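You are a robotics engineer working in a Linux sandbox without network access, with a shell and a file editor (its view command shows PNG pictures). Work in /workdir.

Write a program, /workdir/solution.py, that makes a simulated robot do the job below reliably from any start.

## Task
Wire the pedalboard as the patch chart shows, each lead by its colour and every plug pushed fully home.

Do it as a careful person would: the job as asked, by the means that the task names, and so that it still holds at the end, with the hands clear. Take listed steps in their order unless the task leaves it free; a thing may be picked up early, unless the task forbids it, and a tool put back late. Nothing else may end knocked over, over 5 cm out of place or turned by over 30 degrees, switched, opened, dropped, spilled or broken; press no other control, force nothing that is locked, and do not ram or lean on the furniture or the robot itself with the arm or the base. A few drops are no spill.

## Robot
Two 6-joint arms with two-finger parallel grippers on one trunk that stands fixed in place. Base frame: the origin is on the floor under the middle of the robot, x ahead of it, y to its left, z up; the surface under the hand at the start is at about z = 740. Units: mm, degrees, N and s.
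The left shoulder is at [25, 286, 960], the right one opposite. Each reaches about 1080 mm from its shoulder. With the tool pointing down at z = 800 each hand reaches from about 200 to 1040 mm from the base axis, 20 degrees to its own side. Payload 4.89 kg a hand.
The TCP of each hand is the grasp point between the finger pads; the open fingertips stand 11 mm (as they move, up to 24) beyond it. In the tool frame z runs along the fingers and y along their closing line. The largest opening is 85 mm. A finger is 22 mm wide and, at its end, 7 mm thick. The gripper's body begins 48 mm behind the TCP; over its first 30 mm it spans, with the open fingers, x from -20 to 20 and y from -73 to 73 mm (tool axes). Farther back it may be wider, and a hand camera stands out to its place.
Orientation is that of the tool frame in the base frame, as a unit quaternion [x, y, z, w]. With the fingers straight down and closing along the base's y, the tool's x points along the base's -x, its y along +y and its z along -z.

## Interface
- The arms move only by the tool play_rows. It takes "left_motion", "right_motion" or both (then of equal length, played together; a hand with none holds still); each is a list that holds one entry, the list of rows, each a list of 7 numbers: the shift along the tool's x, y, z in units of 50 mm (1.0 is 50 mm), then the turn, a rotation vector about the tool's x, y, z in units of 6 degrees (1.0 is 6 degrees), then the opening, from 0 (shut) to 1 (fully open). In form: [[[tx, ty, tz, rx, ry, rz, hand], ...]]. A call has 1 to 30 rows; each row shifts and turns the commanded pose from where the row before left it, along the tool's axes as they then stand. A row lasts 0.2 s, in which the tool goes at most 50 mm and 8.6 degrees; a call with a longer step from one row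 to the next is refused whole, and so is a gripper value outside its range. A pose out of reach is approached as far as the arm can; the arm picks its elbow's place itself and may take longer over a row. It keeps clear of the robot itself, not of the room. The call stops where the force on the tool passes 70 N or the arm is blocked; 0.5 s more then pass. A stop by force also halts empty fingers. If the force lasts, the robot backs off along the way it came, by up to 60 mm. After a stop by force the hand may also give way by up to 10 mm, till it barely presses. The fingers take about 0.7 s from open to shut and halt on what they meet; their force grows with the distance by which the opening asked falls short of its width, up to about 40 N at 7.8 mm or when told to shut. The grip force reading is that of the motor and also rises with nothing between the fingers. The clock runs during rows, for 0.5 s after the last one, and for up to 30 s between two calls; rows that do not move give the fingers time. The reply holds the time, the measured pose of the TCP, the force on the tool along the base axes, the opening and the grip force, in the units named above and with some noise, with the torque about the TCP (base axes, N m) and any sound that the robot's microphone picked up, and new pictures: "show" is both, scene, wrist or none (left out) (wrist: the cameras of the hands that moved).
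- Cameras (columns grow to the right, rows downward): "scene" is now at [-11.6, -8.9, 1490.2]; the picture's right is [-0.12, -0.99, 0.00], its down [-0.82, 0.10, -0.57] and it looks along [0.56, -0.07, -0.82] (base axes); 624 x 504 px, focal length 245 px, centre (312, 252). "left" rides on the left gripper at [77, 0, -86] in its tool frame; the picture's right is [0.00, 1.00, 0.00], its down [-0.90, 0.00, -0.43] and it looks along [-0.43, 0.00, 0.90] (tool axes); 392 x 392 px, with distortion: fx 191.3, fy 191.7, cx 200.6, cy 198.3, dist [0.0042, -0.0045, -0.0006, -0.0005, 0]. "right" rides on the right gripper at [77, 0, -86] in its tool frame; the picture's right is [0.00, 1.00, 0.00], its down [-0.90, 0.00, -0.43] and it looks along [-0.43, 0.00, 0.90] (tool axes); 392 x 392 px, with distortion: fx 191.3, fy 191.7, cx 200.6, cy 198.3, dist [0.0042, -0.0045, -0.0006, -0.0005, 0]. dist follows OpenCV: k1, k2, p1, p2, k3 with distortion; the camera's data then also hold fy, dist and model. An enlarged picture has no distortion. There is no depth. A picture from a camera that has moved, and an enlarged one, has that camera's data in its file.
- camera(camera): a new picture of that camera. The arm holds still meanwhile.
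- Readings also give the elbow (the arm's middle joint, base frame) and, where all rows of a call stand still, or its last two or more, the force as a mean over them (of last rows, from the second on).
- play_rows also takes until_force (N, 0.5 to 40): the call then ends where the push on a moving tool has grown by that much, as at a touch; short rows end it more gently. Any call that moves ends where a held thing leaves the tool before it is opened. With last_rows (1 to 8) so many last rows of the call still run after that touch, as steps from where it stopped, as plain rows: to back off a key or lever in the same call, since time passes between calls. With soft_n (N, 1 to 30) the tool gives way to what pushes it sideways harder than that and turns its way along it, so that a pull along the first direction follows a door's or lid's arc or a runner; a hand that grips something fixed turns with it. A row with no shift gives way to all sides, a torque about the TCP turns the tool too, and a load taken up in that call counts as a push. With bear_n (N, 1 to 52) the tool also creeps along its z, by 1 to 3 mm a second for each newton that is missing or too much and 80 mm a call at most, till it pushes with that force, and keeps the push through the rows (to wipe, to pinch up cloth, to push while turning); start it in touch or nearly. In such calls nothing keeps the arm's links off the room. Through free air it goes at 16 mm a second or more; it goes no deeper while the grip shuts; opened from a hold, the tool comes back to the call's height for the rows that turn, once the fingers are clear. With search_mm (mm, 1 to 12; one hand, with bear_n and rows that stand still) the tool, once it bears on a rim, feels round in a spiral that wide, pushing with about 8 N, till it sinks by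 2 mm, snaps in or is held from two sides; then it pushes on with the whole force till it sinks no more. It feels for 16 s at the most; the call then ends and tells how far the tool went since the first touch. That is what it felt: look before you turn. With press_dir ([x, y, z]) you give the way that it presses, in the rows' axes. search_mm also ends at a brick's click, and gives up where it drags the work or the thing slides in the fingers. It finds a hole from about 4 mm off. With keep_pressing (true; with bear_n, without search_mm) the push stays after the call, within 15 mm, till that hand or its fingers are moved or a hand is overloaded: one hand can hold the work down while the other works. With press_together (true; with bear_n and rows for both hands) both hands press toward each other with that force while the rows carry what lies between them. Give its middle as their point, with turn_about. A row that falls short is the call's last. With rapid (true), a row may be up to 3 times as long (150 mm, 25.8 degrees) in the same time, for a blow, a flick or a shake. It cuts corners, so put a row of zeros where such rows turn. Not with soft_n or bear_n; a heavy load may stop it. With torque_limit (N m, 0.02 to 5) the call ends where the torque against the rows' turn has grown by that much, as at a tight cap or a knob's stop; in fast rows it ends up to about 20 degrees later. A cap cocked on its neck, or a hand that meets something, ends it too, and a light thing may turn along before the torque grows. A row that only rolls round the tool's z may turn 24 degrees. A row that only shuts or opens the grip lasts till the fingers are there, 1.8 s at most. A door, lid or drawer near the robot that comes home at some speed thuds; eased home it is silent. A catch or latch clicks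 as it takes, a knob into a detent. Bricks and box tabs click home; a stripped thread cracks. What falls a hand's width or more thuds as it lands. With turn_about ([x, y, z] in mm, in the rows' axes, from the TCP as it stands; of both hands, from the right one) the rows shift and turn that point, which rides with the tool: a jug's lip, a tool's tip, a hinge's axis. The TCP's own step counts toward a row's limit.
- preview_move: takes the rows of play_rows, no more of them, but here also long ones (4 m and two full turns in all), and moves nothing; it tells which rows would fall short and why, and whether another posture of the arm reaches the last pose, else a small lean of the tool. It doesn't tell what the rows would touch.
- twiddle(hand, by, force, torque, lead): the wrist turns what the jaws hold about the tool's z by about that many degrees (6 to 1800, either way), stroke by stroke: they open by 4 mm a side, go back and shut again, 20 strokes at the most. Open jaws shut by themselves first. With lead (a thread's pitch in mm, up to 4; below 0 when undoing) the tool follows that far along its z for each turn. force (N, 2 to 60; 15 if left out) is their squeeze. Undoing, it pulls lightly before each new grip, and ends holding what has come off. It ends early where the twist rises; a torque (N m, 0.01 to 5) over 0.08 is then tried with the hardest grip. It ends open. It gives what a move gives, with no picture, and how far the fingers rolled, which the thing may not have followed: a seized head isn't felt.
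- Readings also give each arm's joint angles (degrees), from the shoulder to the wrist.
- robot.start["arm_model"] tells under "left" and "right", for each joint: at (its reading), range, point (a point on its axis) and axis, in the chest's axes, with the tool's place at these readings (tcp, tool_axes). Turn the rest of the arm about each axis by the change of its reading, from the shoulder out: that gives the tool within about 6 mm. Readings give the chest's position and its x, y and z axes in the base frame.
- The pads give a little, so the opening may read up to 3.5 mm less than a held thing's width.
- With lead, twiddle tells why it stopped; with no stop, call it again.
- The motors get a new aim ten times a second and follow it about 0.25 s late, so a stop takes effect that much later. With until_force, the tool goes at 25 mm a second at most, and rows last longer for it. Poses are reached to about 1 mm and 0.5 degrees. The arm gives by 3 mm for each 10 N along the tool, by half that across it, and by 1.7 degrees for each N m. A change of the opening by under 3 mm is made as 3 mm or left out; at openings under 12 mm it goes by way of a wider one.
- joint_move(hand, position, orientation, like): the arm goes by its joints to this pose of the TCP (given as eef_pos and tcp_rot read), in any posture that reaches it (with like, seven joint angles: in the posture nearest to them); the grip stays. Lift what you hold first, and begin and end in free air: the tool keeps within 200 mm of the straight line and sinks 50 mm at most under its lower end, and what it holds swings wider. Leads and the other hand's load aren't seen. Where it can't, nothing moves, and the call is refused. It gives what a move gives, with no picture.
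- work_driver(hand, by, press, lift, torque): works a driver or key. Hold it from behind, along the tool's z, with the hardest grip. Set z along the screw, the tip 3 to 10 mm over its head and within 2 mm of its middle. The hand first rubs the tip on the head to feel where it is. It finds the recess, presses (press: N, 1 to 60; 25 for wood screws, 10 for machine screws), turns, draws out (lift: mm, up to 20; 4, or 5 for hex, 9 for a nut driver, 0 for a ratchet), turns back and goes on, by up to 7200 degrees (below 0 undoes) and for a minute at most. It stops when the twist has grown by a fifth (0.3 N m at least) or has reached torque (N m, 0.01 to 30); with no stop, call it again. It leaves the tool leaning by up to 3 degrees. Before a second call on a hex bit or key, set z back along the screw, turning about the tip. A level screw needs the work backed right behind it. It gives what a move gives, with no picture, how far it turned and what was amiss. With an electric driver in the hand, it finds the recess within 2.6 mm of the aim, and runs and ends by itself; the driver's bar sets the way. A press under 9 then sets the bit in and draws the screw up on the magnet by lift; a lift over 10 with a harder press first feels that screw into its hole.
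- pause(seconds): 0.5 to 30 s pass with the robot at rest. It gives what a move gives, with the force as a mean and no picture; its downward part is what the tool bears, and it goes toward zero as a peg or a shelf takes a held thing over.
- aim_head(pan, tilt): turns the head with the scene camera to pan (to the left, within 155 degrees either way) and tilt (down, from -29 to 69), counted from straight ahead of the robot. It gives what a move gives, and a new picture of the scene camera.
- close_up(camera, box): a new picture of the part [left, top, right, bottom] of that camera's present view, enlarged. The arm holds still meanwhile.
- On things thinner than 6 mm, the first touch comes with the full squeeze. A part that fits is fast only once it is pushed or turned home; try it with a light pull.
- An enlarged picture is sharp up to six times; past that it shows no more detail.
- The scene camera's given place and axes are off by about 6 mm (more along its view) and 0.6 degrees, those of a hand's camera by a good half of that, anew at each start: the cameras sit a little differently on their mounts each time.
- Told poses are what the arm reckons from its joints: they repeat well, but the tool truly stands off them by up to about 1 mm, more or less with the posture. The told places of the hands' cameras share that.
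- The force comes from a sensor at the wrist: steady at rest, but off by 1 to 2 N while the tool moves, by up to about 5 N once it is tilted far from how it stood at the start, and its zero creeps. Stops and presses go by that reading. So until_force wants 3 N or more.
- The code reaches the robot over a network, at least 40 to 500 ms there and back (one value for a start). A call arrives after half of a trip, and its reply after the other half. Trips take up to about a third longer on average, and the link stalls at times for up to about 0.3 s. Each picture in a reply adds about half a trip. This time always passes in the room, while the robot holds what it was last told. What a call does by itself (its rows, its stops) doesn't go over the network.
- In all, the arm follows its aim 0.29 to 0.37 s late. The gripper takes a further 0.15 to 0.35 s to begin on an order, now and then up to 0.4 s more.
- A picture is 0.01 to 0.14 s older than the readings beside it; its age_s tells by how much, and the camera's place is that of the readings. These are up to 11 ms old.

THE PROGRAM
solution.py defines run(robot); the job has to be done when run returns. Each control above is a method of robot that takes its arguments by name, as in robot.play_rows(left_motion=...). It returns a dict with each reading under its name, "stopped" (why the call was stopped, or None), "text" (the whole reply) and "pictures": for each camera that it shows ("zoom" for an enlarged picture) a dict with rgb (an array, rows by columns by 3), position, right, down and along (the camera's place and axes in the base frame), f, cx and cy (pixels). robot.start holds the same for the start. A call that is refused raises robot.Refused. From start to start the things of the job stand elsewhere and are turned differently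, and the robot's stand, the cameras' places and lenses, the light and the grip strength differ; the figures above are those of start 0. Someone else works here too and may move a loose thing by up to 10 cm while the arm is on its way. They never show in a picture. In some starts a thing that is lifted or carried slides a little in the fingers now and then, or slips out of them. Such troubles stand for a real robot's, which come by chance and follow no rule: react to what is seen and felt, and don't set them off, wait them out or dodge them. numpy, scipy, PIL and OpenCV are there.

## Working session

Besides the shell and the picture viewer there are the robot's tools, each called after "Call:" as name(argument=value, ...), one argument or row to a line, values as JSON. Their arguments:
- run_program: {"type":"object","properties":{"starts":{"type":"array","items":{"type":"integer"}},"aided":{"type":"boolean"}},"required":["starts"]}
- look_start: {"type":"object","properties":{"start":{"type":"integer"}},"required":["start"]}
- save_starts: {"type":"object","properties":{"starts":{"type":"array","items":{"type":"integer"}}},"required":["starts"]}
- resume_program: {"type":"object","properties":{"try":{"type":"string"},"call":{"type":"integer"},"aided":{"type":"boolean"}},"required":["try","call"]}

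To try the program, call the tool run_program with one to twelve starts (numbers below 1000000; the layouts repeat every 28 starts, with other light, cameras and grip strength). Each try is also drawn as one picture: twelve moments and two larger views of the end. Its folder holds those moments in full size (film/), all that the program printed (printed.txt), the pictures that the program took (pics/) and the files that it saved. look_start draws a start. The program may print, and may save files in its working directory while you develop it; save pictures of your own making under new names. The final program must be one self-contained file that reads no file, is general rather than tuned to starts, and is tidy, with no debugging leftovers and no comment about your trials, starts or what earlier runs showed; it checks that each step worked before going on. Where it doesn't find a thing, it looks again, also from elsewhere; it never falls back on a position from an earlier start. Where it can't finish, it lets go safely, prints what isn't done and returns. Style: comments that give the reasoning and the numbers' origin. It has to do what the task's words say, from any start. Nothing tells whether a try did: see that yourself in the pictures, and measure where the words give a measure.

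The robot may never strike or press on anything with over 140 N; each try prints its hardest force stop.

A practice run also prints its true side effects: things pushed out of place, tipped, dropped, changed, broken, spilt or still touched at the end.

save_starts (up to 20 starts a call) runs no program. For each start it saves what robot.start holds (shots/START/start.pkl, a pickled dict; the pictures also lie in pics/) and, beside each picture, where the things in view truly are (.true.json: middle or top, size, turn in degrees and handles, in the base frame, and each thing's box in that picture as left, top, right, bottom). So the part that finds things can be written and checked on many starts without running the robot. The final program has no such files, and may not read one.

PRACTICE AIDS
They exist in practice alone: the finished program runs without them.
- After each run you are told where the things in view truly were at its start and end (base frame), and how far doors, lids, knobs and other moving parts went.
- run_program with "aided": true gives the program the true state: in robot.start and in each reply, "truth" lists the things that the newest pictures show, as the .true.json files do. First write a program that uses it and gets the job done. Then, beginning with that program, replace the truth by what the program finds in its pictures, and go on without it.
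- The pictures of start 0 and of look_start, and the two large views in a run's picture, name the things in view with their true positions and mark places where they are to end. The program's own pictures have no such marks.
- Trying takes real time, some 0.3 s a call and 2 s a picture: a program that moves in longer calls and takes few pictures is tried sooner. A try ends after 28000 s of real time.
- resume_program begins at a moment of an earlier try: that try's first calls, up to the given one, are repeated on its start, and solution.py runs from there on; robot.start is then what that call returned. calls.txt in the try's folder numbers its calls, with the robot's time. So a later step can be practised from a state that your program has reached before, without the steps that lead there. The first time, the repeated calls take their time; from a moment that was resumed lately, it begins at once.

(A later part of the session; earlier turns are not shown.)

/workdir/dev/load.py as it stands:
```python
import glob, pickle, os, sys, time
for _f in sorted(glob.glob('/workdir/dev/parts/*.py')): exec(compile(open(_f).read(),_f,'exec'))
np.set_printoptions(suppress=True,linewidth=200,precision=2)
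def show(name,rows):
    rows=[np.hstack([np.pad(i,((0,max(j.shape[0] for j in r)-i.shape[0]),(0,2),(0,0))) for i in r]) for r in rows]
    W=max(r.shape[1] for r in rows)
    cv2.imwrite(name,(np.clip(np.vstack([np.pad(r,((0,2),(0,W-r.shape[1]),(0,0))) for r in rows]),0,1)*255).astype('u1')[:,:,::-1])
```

View /workdir/dev/t.png

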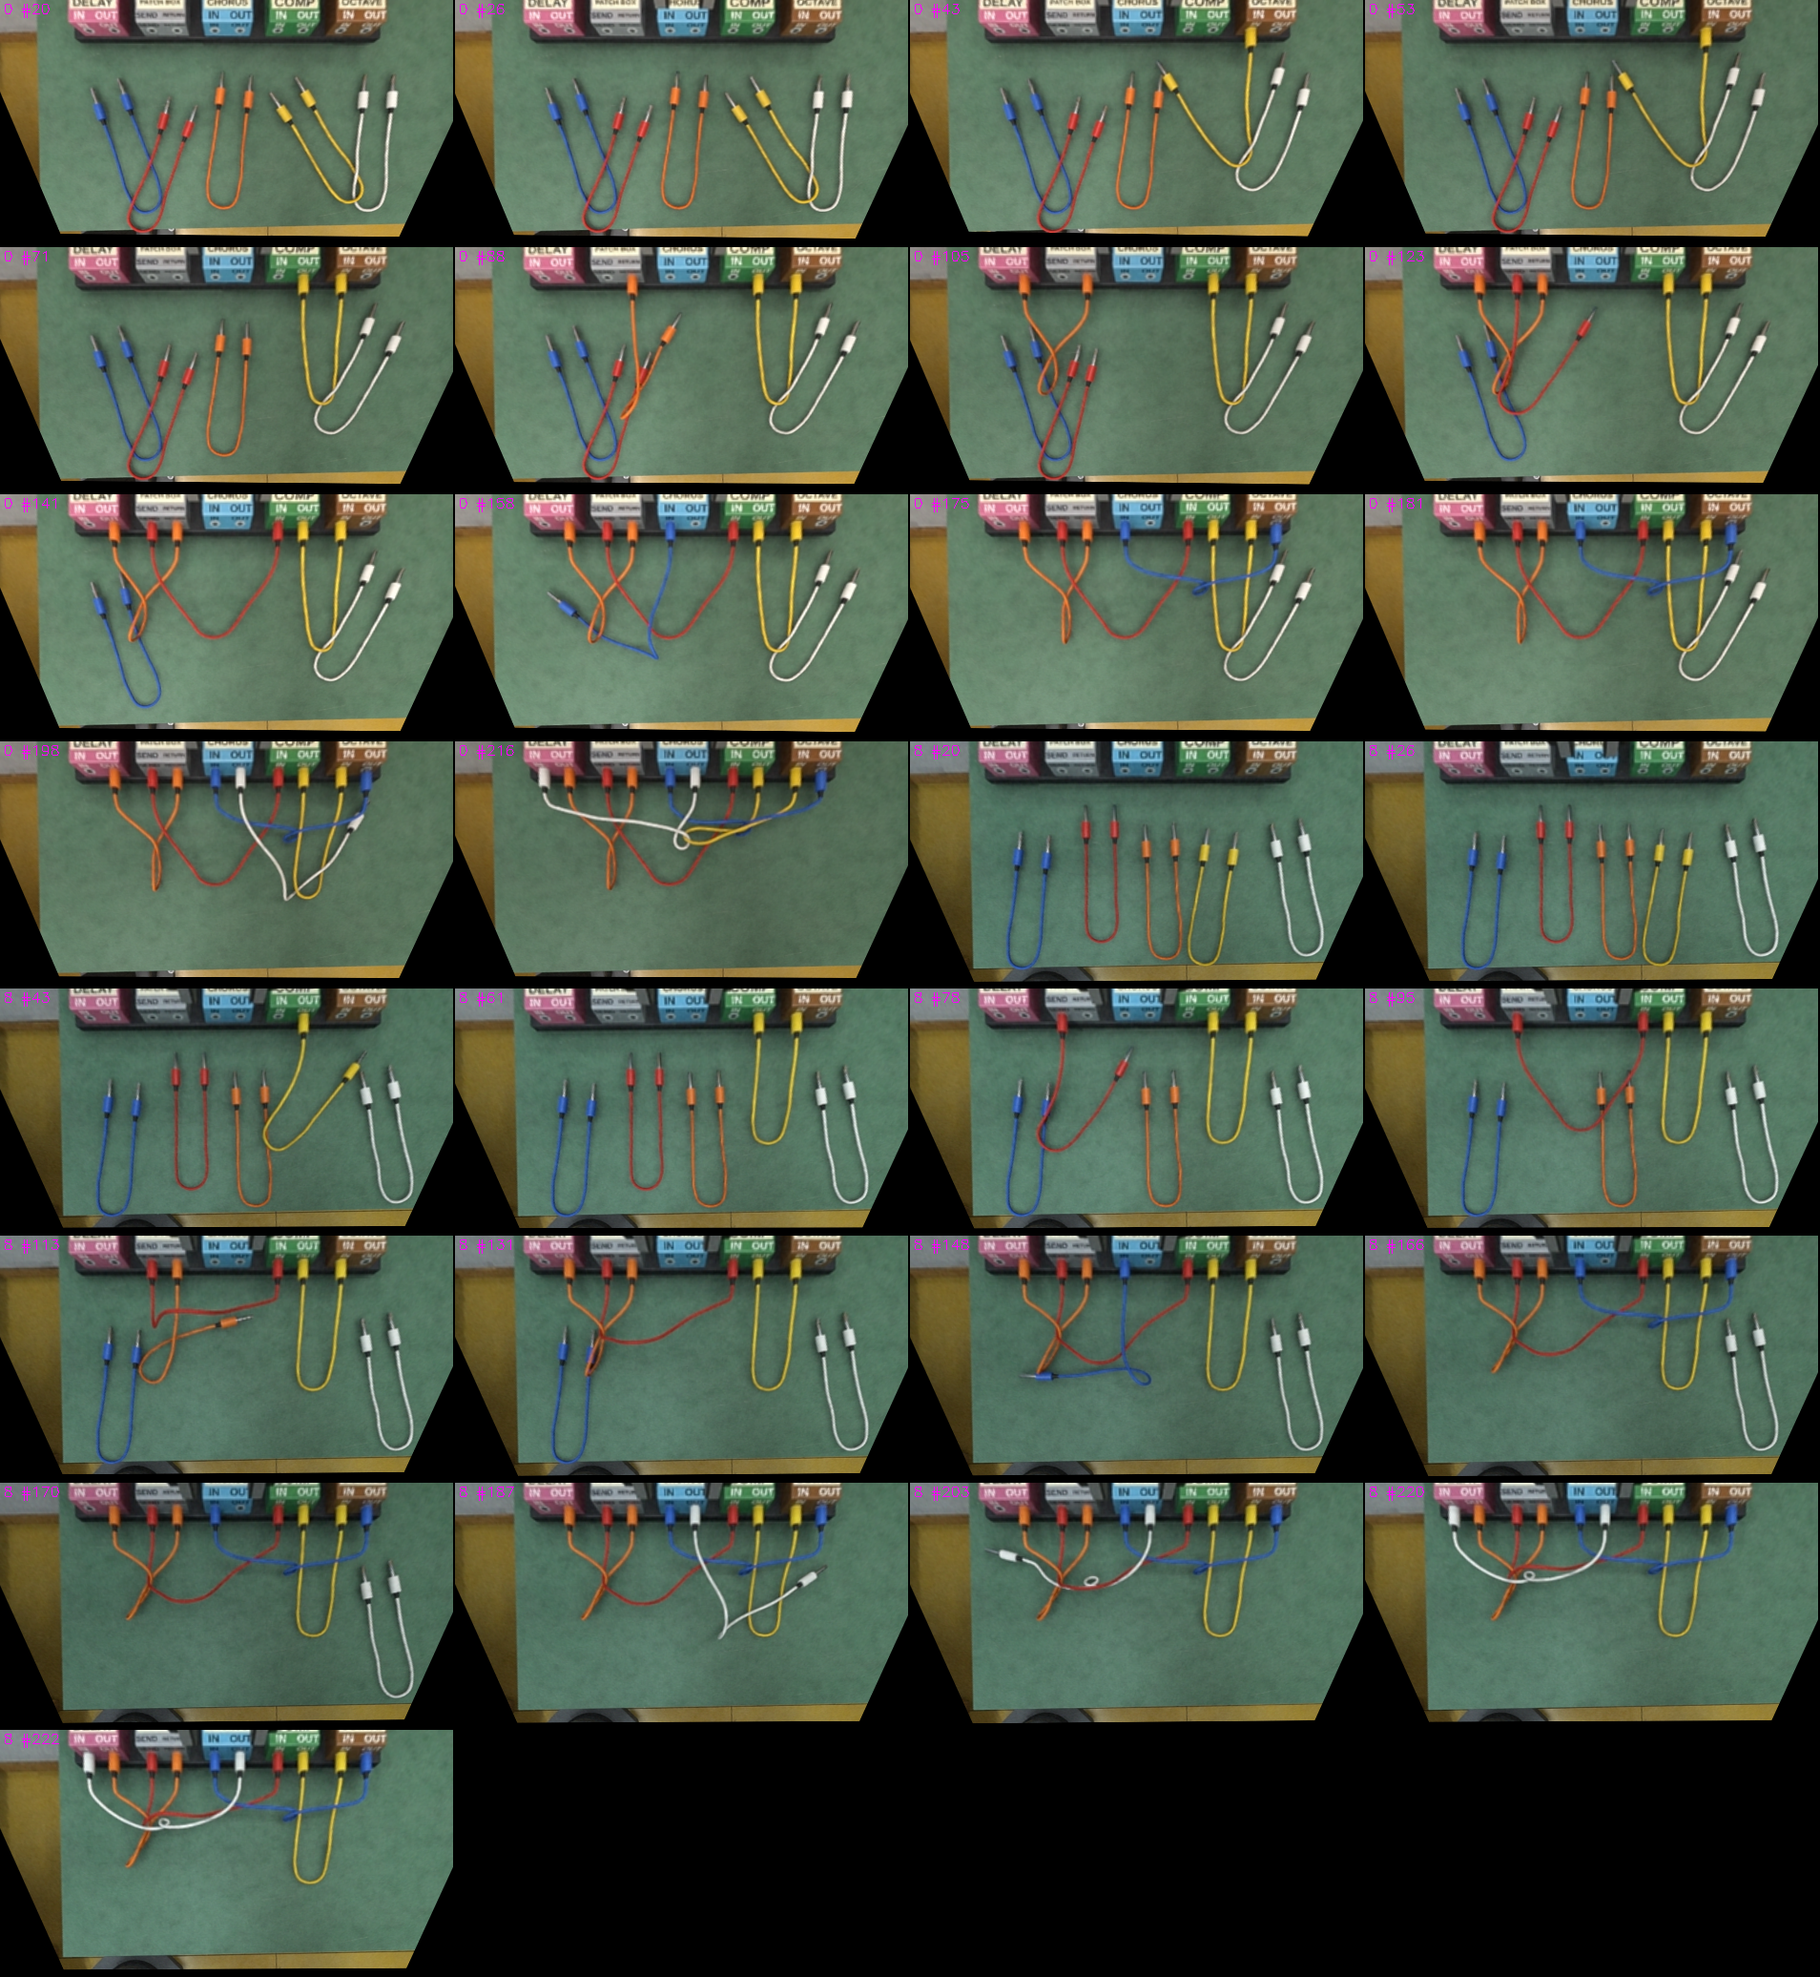

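```bash
cd /workdir/dev; python view.py survey 009_1 009_3; cp t.png t2.png; python view.py hover 009_1 009_3; for s in 1 3; do grep -E "plan_grasp |PRINT|stopped|jack|snap " ../runs/009_start$s/log.txt | grep -v measure_b | cut -c1-170; done
```

```text
  10.9 #6     go:128<travel:718<sight_jacks:736 [609.7  -9.  935.2] F [ 0.9 -0.4  0. ] gap 85.0
  13.4 #8     go:128<travel:718<sight_jacks:736 [ 768.6 -167.4  933.8] F [ 0.9 -0.6 -1.2] gap 85.0
  15.8 #10     go:128<travel:718<sight_jacks:736 [ 801.1 -100.6  900.5] F [ 0.4 -0.2 -0.3] gap 85.0
  19.0 #12     go:128<travel:718<sight_jacks:736 [685.7  20.8 901. ] F [ 0.6 -0.1 -0.8] gap 85.0
  21.8 #14     go:128<travel:718<sight_jacks:736 [686.4 -93.9 897.4] F [ 1.4  0.5 -1.3] gap 85.0
  38.5 #23     go:128<feel_bench:789<work:953 [160.5 -73.9 -19.6] F [0.8 0.2 0.9] gap 14.0 stopped in row 16 (right hand): the force on the tool changed by as mu
  45.0 #28 plan_grasp yellow@[ 60. -83.]/-10/1.10 0.0 -> Grasp(yellow@[ 60. -83.]/-9/1.19 lean 0 room 5.0 open 24.0 aside 0.0 entry None)
  62.0 #35 jack 7 hold (-0.6 -6.0) first [-1.8 -1.2 -0.3] second [-0.4  0.2 -0.8] seen [0.2 0.  0. ]
  71.3 #38     go:128<plug_in:927<work:960 [114.1 -11.1  17.4] F [ 3.   0.5 -1.6] gap 13.7 heard: snap stopped in row 19 (right hand): the force on the tool changed by as
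  71.3 #38 snap True depth 31.5 push -0.9
  80.7 #45 plan_grasp yellow@[127. -40.]/18/0.92 0.0 -> Grasp(yellow@[126. -40.]/20/1.08 lean 0 room 5.0 open 24.0 aside 0.0 entry [ 4. -2.  0.])
  89.4 #49     go:128<feel:860<take:878 [133.6 -41.   -2.7] F [7.6 0.6 1.4] gap 23.8 stopped in row 5 (right hand): the force on the tool changed by as muc
  89.4 #49 PRINT yellow plug: stopped beside the plug
  96.0 #54 plan_grasp yellow@[124. -43.]/12/0.83 0.0 -> Grasp(yellow@[125. -42.]/10/1.13 lean 0 room 5.0 open 24.0 aside 0.0 entry [ 3. -2.  0.])
 105.0 #58     go:128<feel:860<take:878 [132.4 -42.2  -1. ] F [7.1 1.2 2.1] gap 25.0 stopped in row 4 (right hand): the force on the tool changed by as muc
 105.0 #58 PRINT yellow plug: stopped beside the plug
 111.2 #63 plan_grasp orange@[  8. -78.]/0/1.16 0.0 -> Grasp(orange@[  8. -77.]/0/1.21 lean 0 room 5.0 open 24.0 aside 0.0 entry None)
 129.3 #70 jack 3 hold (-0.5 -6.2) first [-2.2 -1.6 -0.6] second [-0.2  0.4 -0.6] seen [0.6 0.7 0. ]
 138.4 #73 snap True depth 30.2 push 24.2
 147.1 #80 plan_grasp orange@[-43. -41.]/-16/1.02 0.0 -> Grasp(orange@[-42. -41.]/-18/1.18 lean 0 room 5.0 open 24.0 aside 0.0 entry None)
 154.2 #83     go:128<feel:860<take:878 [-42.4 -43.2 -14.2] F [ 0.2 -1.3  1.3] gap 23.0 stopped in row 10 (right hand): the force on the tool changed by as mu
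 154.2 #83 PRINT orange plug: stopped beside the plug
 160.4 #88 plan_grasp orange@[-43. -41.]/-17/1.02 0.0 -> Grasp(orange@[-43. -41.]/-17/1.21 lean 0 room 5.0 open 24.0 aside 0.0 entry None)
 167.6 #91     go:128<feel:860<take:878 [-43.9 -42.8 -14.5] F [ 0.6 -0.6  0.9] gap 23.0 stopped in row 10 (right hand): the force on the tool changed by as mu
 167.6 #91 PRINT orange plug: stopped beside the plug
 174.0 #96 plan_grasp red@[-123. -129.]/4/1.22 0.0 -> Grasp(red@[-124. -128.]/4/1.24 lean 0 room 5.0 open 24.0 aside 0.0 entry None)
 191.3 #103 jack 2 hold (-0.7 -6.0) first [-1.8 -1.4 -0.4] second [-0.2  0.4 -0.1] seen [0.5 0.7 0. ]
 200.7 #106     go:128<plug_in:927<work:960 [-113.5  -12.5   18.3] F [-0.3 -2.6  0.3] gap 14.0 heard: snap stopped in row 19 (right hand): the force on the tool changed b
 200.7 #106 snap True depth 30.2 push 1.9
 221.7 #117 plan_grasp red@[-66. -49.]/-19/0.95 0.0 -> Grasp(red@[-66. -48.]/-23/0.91 lean 0 room -2.9 open 17.5 aside 3.2 entry [14. -3.  0.])
 228.1 #119     go:128<feel:860<take:876 [-65.  -46.9  -2.3] F [ 2.6 -0.7  0.1] gap 0.0 stopped in row 3 (right hand): the force on the tool changed by as muc
 228.1 #119 PRINT red plug: stopped between the cables
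 231.8 #122 PRINT plugged 3
  15.7 #6     go:128<travel:718<sight_jacks:736 [659.8 -45.7 934.6] F [ 0.5 -1.   0.9] gap 85.1
  19.0 #8     go:128<travel:718<sight_jacks:736 [ 813.3 -205.9  935.1] F [ 1.2 -1.   1.5] gap 85.1
  22.1 #10     go:128<travel:718<sight_jacks:736 [ 842.1 -140.2  900.8] F [ 0.3 -0.5 -0.4] gap 85.1
  26.1 #12     go:128<travel:718<sight_jacks:736 [721.2 -24.6 900.8] F [ 0.8 -0.5  0.4] gap 85.1
  29.6 #14     go:128<travel:718<sight_jacks:736 [ 729.5 -135.5  897.9] F [ 1.3 -0.1  1.2] gap 85.1
  49.9 #23     go:128<feel_bench:789<work:953 [  34.  -237.7  -18.7] F [ 0.5 -0.1  1.2] gap 13.6 stopped in row 15 (right hand): the force on the tool changed by as mu
  58.1 #28 plan_grasp yellow@[ 98. -70.]/18/0.84 0.0 -> Grasp(yellow@[ 99. -68.]/17/1.09 lean 0 room 5.0 open 24.0 aside 0.0 entry None)
  78.2 #35 jack 8 hold (5.3 -5.8) first [-14.   -1.4   0.9] second [5.6 6.  1.1] seen [-0.   0.2  0. ]
  88.8 #38 snap True depth 30.9 push 20.2
 100.2 #45 plan_grasp yellow@[ 51. -80.]/39/0.92 0.0 -> Grasp(yellow@[ 51. -79.]/39/1.16 lean 0 room 5.0 open 24.0 aside 0.0 entry None)
 119.7 #52 jack 7 hold (5.4 -6.1) first [-14.   -0.6   0.3] second [5.8 6.2 0.9] seen [1.9 6.  0. ]
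 130.6 #55 snap True depth 30.3 push 24.9
 140.9 #62 plan_grasp orange@[ -14. -106.]/-8/1.06 0.0 -> Grasp(orange@[ -14. -105.]/-8/1.18 lean 0 room 5.0 open 24.0 aside 0.0 entry None)
 160.7 #69 jack 3 hold (-0.5 -6.3) first [-1.6 -1.2  1. ] second [-0.2  0.6  0.6] seen [2.  3.2 0. ]
 171.2 #72 snap True depth 31.8 push 21.5
 181.8 #79 plan_grasp orange@[-66. -39.]/-20/0.78 0.0 -> Grasp(orange@[-68. -38.]/-25/1.00 lean 0 room 5.0 open 24.0 aside 0.0 entry [ 8. -5.  0.])
 188.7 #81     go:128<feel:860<take:876 [-58.5 -37.1  -0.9] F [ 2.8 -0.8  1.1] gap 0.0 stopped in row 3 (right hand): the force on the tool changed by as muc
 188.7 #81 PRINT orange plug: stopped between the cables
 196.1 #86 plan_grasp orange@[-66. -38.]/-20/0.75 0.0 -> Grasp(orange@[-68. -38.]/-25/1.02 lean 0 room 5.0 open 24.0 aside 0.0 entry [ 8. -5.  0.])
 202.4 #88     go:128<feel:860<take:876 [-59.3 -38.2  -1.2] F [ 3.7 -0.7  2. ] gap 0.0 stopped in row 3 (right hand): the force on the tool changed by as muc
 202.4 #88 PRINT orange plug: stopped between the cables
 210.0 #93 plan_grasp red@[-153. -109.]/-15/1.17 0.0 -> Grasp(red@[-153. -108.]/-16/1.23 lean 0 room 5.0 open 24.0 aside 0.0 entry [14. -1.  0.])
 232.9 #101 jack 2 hold (-1.1 -6.1) first [-1.  -1.   1.2] second [-14.    0.2   0.4] seen [2.  2.2 0. ]
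 243.4 #104     go:128<plug_in:927<work:960 [-111.9  -11.9   19.1] F [ 1.3 -1.8 -0.6] gap 14.1 heard: snap stopped in row 18 (right hand): the force on the tool changed b
 243.4 #104 snap True depth 31.2 push 1.8
 253.9 #111 plan_grasp red@[-95. -43.]/-2/1.06 0.0 -> Grasp(red@[-95. -42.]/-3/1.17 lean 0 room 0.0 open 19.0 aside 2.5 entry [22. 20.  0.])
 259.7 #113     go:128<feel:860<take:876 [-92.4 -13.7  16.2] F [0.9 0.4 0.4] gap 0.0 stopped in row 2 (right hand): the force on the tool changed by as muc
 259.7 #113 PRINT red plug: stopped between the cables
 267.1 #118 plan_grasp red@[-95. -43.]/-2/0.97 0.0 -> Grasp(red@[-95. -42.]/-3/1.13 lean 0 room -0.3 open 19.0 aside 2.5 entry [22. 20.  0.])
 273.0 #120     go:128<feel:860<take:876 [-92.5 -13.6  15.7] F [2.8 1.9 0.3] gap 0.0 stopped in row 2 (right hand): the force on the tool changed by as muc
 273.0 #120 PRINT red plug: stopped between the cables
 280.6 #125 plan_grasp white@[ 206. -120.]/25/0.99 0.0 -> Grasp(white@[ 206. -118.]/23/1.18 lean 0 room 5.0 open 24.0 aside 0.0 entry [0. 0. 0.])
    self.plug_in(plug, jack)
```

View /workdir/dev/t2.png

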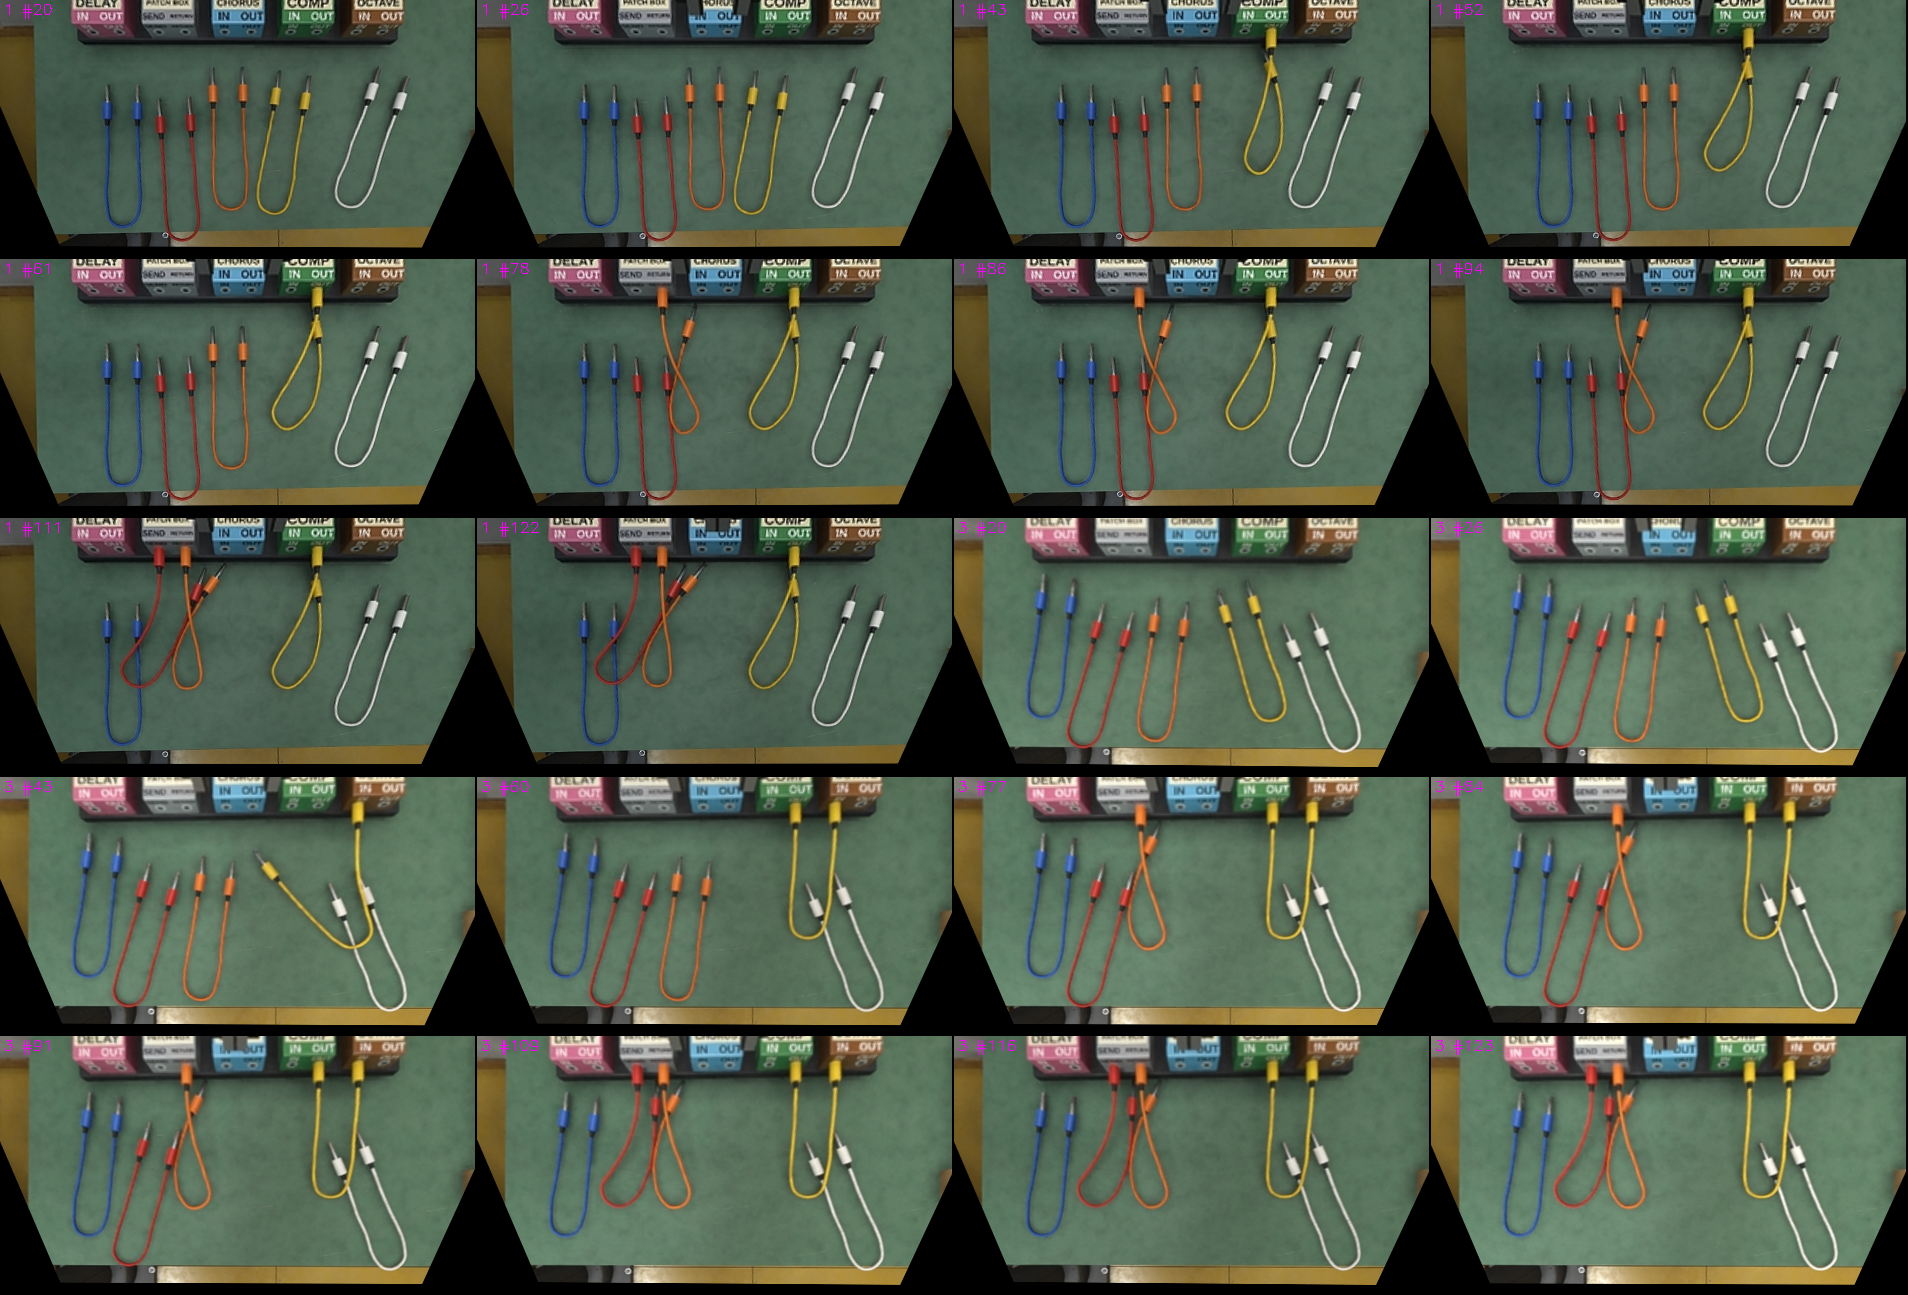

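View /workdir/dev/t.png

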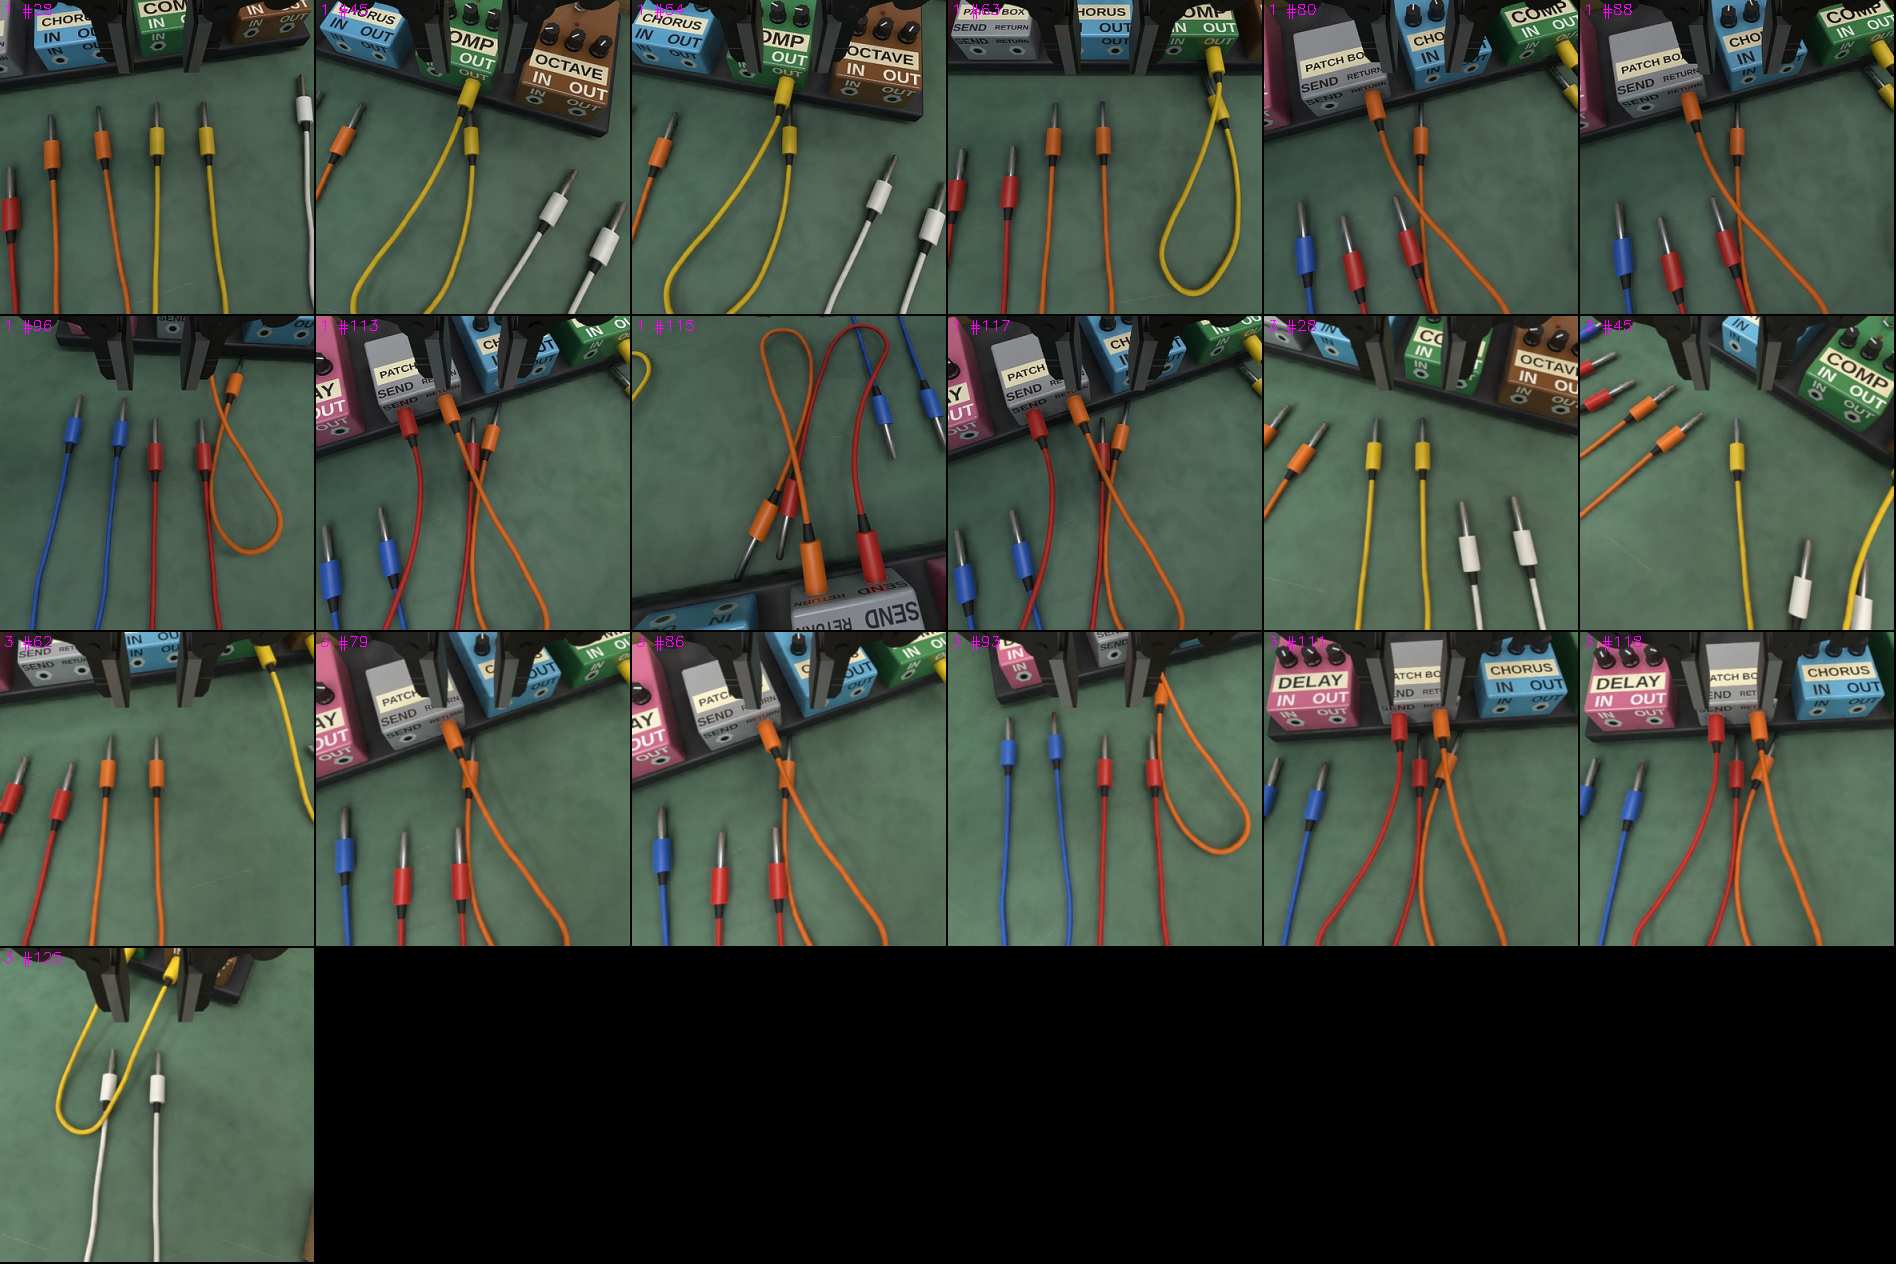

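```bash
cd /workdir/dev; python view.py hand 009_8 009_3; grep -E "plan_grasp |PRINT|stopped|jack |snap " ../runs/009_start8/log.txt | grep -v -E "measure_b|sight" | cut -c1-150
```

```text
  40.8 #23     go:128<feel_bench:789<work:953 [ 200.2 -240.7  -19.4] F [0.2 0.5 1.3] gap 14.1 stopped in row 17 (right hand): the force on the tool ch
  47.7 #28 plan_grasp yellow@[ 113. -117.]/-10/1.10 15.0 -> Grasp(yellow@[ 112. -115.]/-8/1.05 lean 15 room 5.0 open 24.0 aside 0.0 entry None)
  64.5 #35 jack 7 hold (3.2 -3.7) first [-4.4 -5.6  1.8] second [-0.2 -0.2  1.8] seen [-0.7 -0.5  0. ]
  73.7 #38     go:128<plug_in:927<work:960 [115.7 -13.5  19.4] F [ 0.9 -0.8 -0.7] gap 14.1 heard: snap stopped in row 19 (right hand): the force on th
  73.7 #38 snap True depth 31.7 push 0.8
  82.4 #45 plan_grasp yellow@[209. -69.]/-39/0.86 20.0 -> Grasp(yellow@[209. -68.]/-37/1.02 lean 20 room -1.8 open 17.5 aside 3.3 entry None)
  99.9 #53 jack 8 hold (2.1 -2.6) first [-2.8 -3.2  1.4] second [-0.8 -0.4  1.7] seen [0.5 2.8 0. ]
 108.9 #56 snap True depth 32.6 push 15.6
 117.7 #63 plan_grasp red@[-86. -79.]/0/1.10 10.0 -> Grasp(red@[-87. -77.]/1/1.14 lean 10 room 5.0 open 24.0 aside 0.0 entry None)
 133.6 #70 jack 2 hold (2.3 -3.5) first [-3.8 -4.4  1.8] second [0.2 0.8 1.3] seen [0.7 1.2 0. ]
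 142.8 #73     go:128<plug_in:927<work:960 [-112.3  -11.6   20.3] F [-0.2  2.5 -0.9] gap 14.1 heard: snap stopped in row 19 (right hand): the force on
 142.8 #73 snap True depth 32.4 push -2.5
 151.2 #80 plan_grasp red@[-26. -64.]/-28/1.10 15.0 -> Grasp(red@[-26. -63.]/-28/1.07 lean 15 room 5.0 open 24.0 aside 0.0 entry None)
 169.8 #87 jack 6 hold (2.7 -3.4) first [-3.4 -4.8  1.6] second [0.8 1.6 1.4] seen [0.2 4.5 0. ]
 178.7 #90 snap True depth 32.1 push 20.8
 187.0 #97 plan_grasp orange@[  63. -108.]/2/1.10 10.0 -> Grasp(orange@[  62. -107.]/3/1.09 lean 10 room 5.0 open 24.0 aside 0.0 entry [ 6. -5.  0.])
 210.2 #105 jack 3 hold (2.2 -4.3) first [-3.8 -3.8  1.8] second [0.6 1.4 1.4] seen [0.2 4.  0. ]
 219.2 #108 snap True depth 33.0 push 20.4
 229.0 #115 plan_grasp orange@[  3. -75.]/-77/1.11 10.0 -> Grasp(orange@[  4. -75.]/-76/1.11 lean 10 room 5.0 open 24.0 aside 0.0 entry [ 7. 12.  0.])
 253.6 #123 jack 1 hold (0.9 -3.8) first [-2.8 -2.8  1.2] second [0.2 0.8 1.4] seen [0.2 4.7 0. ]
 262.8 #126 snap True depth 34.3 push 16.3
 271.9 #133 plan_grasp blue@[-199. -124.]/-5/1.01 10.0 -> Grasp(blue@[-200. -122.]/-7/1.12 lean 10 room 5.0 open 24.0 aside 0.0 entry None)
 294.2 #140 jack 4 hold (2.3 -3.9) first [-3.6 -4.2  1.5] second [1.  1.8 1.4] seen [-0.4  5.4  0. ]
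 303.3 #143 snap True depth 33.2 push 21.7
 313.8 #150 plan_grasp blue@[-155. -165.]/92/1.01 25.0 -> Grasp(blue@[-158. -164.]/88/1.04 lean 25 room 1.6 open 24.0 aside 0.0 entry [-7. -7.  0.])
 345.8 #158 jack 9 hold (4.3 0.3) first [-6.2 -6.2  0.9] second [-1.6 -3.6  1.6] seen [-0.2  4.7  0. ]
 354.6 #161 snap False depth 35.0 push 8.8
 357.1 #163 PRINT blue plug: no snap
 363.6 #168 PRINT blue plug: the plug is no longer where it was
 369.1 #172 plan_grasp white@[282. -99.]/10/0.97 10.0 -> Grasp(white@[279. -98.]/12/1.19 lean 10 room 5.0 open 24.0 aside 0.0 entry None)
 394.1 #179 jack 5 hold (2.8 -4.9) first [-4.2 -4.6  1. ] second [1.  0.6 0. ] seen [-0.1  6.6  0. ]
 403.1 #182 snap True depth 34.7 push 15.9
 411.8 #189 plan_grasp white@[213. -90.]/-56/1.10 10.0 -> Grasp(white@[211. -91.]/-54/1.17 lean 10 room 5.0 open 24.0 aside 0.0 entry None)
 442.9 #196 jack 0 hold (1.4 -3.7) first [-1.4 -3.4  1.3] second [ 1.4 -0.8 -0.5] seen [0.1 6.5 0. ]
 447.5 #198     go:128<feel:860<plug_in:926 [-209.5  -38.1   21.7] F [ 0.5 -0.5 -0.5] gap 13.5 stopped in row 11 (right hand): the force on the tool c
 447.5 #198 PRINT white plug: stopped at the rim of the jack
 448.6 #199     go:128<shift:142<let_go:942 [-209.2  -38.4   20.5] F [ 0.9 -0.8 -0.5] gap 13.5 stopped in row 1 (right hand): the force on the tool ch
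 457.5 #205 plan_grasp white@[-216.  -51.]/75/1.05 10.0 -> Grasp(white@[-217.  -51.]/75/1.14 lean 10 room 5.0 open 24.0 aside 0.0 entry None)
 474.4 #212 jack 0 hold (0.6 -3.2) first [-3.2 -2.   1.6] second [-2.4 -2.2  0. ] seen [-0.1  6.4  0. ]
 483.5 #215 snap False depth 36.2 push 9.6
 485.9 #217 PRINT white plug: no snap
 489.7 #220 PRINT blue plug: out of reach
 491.1 #222 PRINT plugged 8
```

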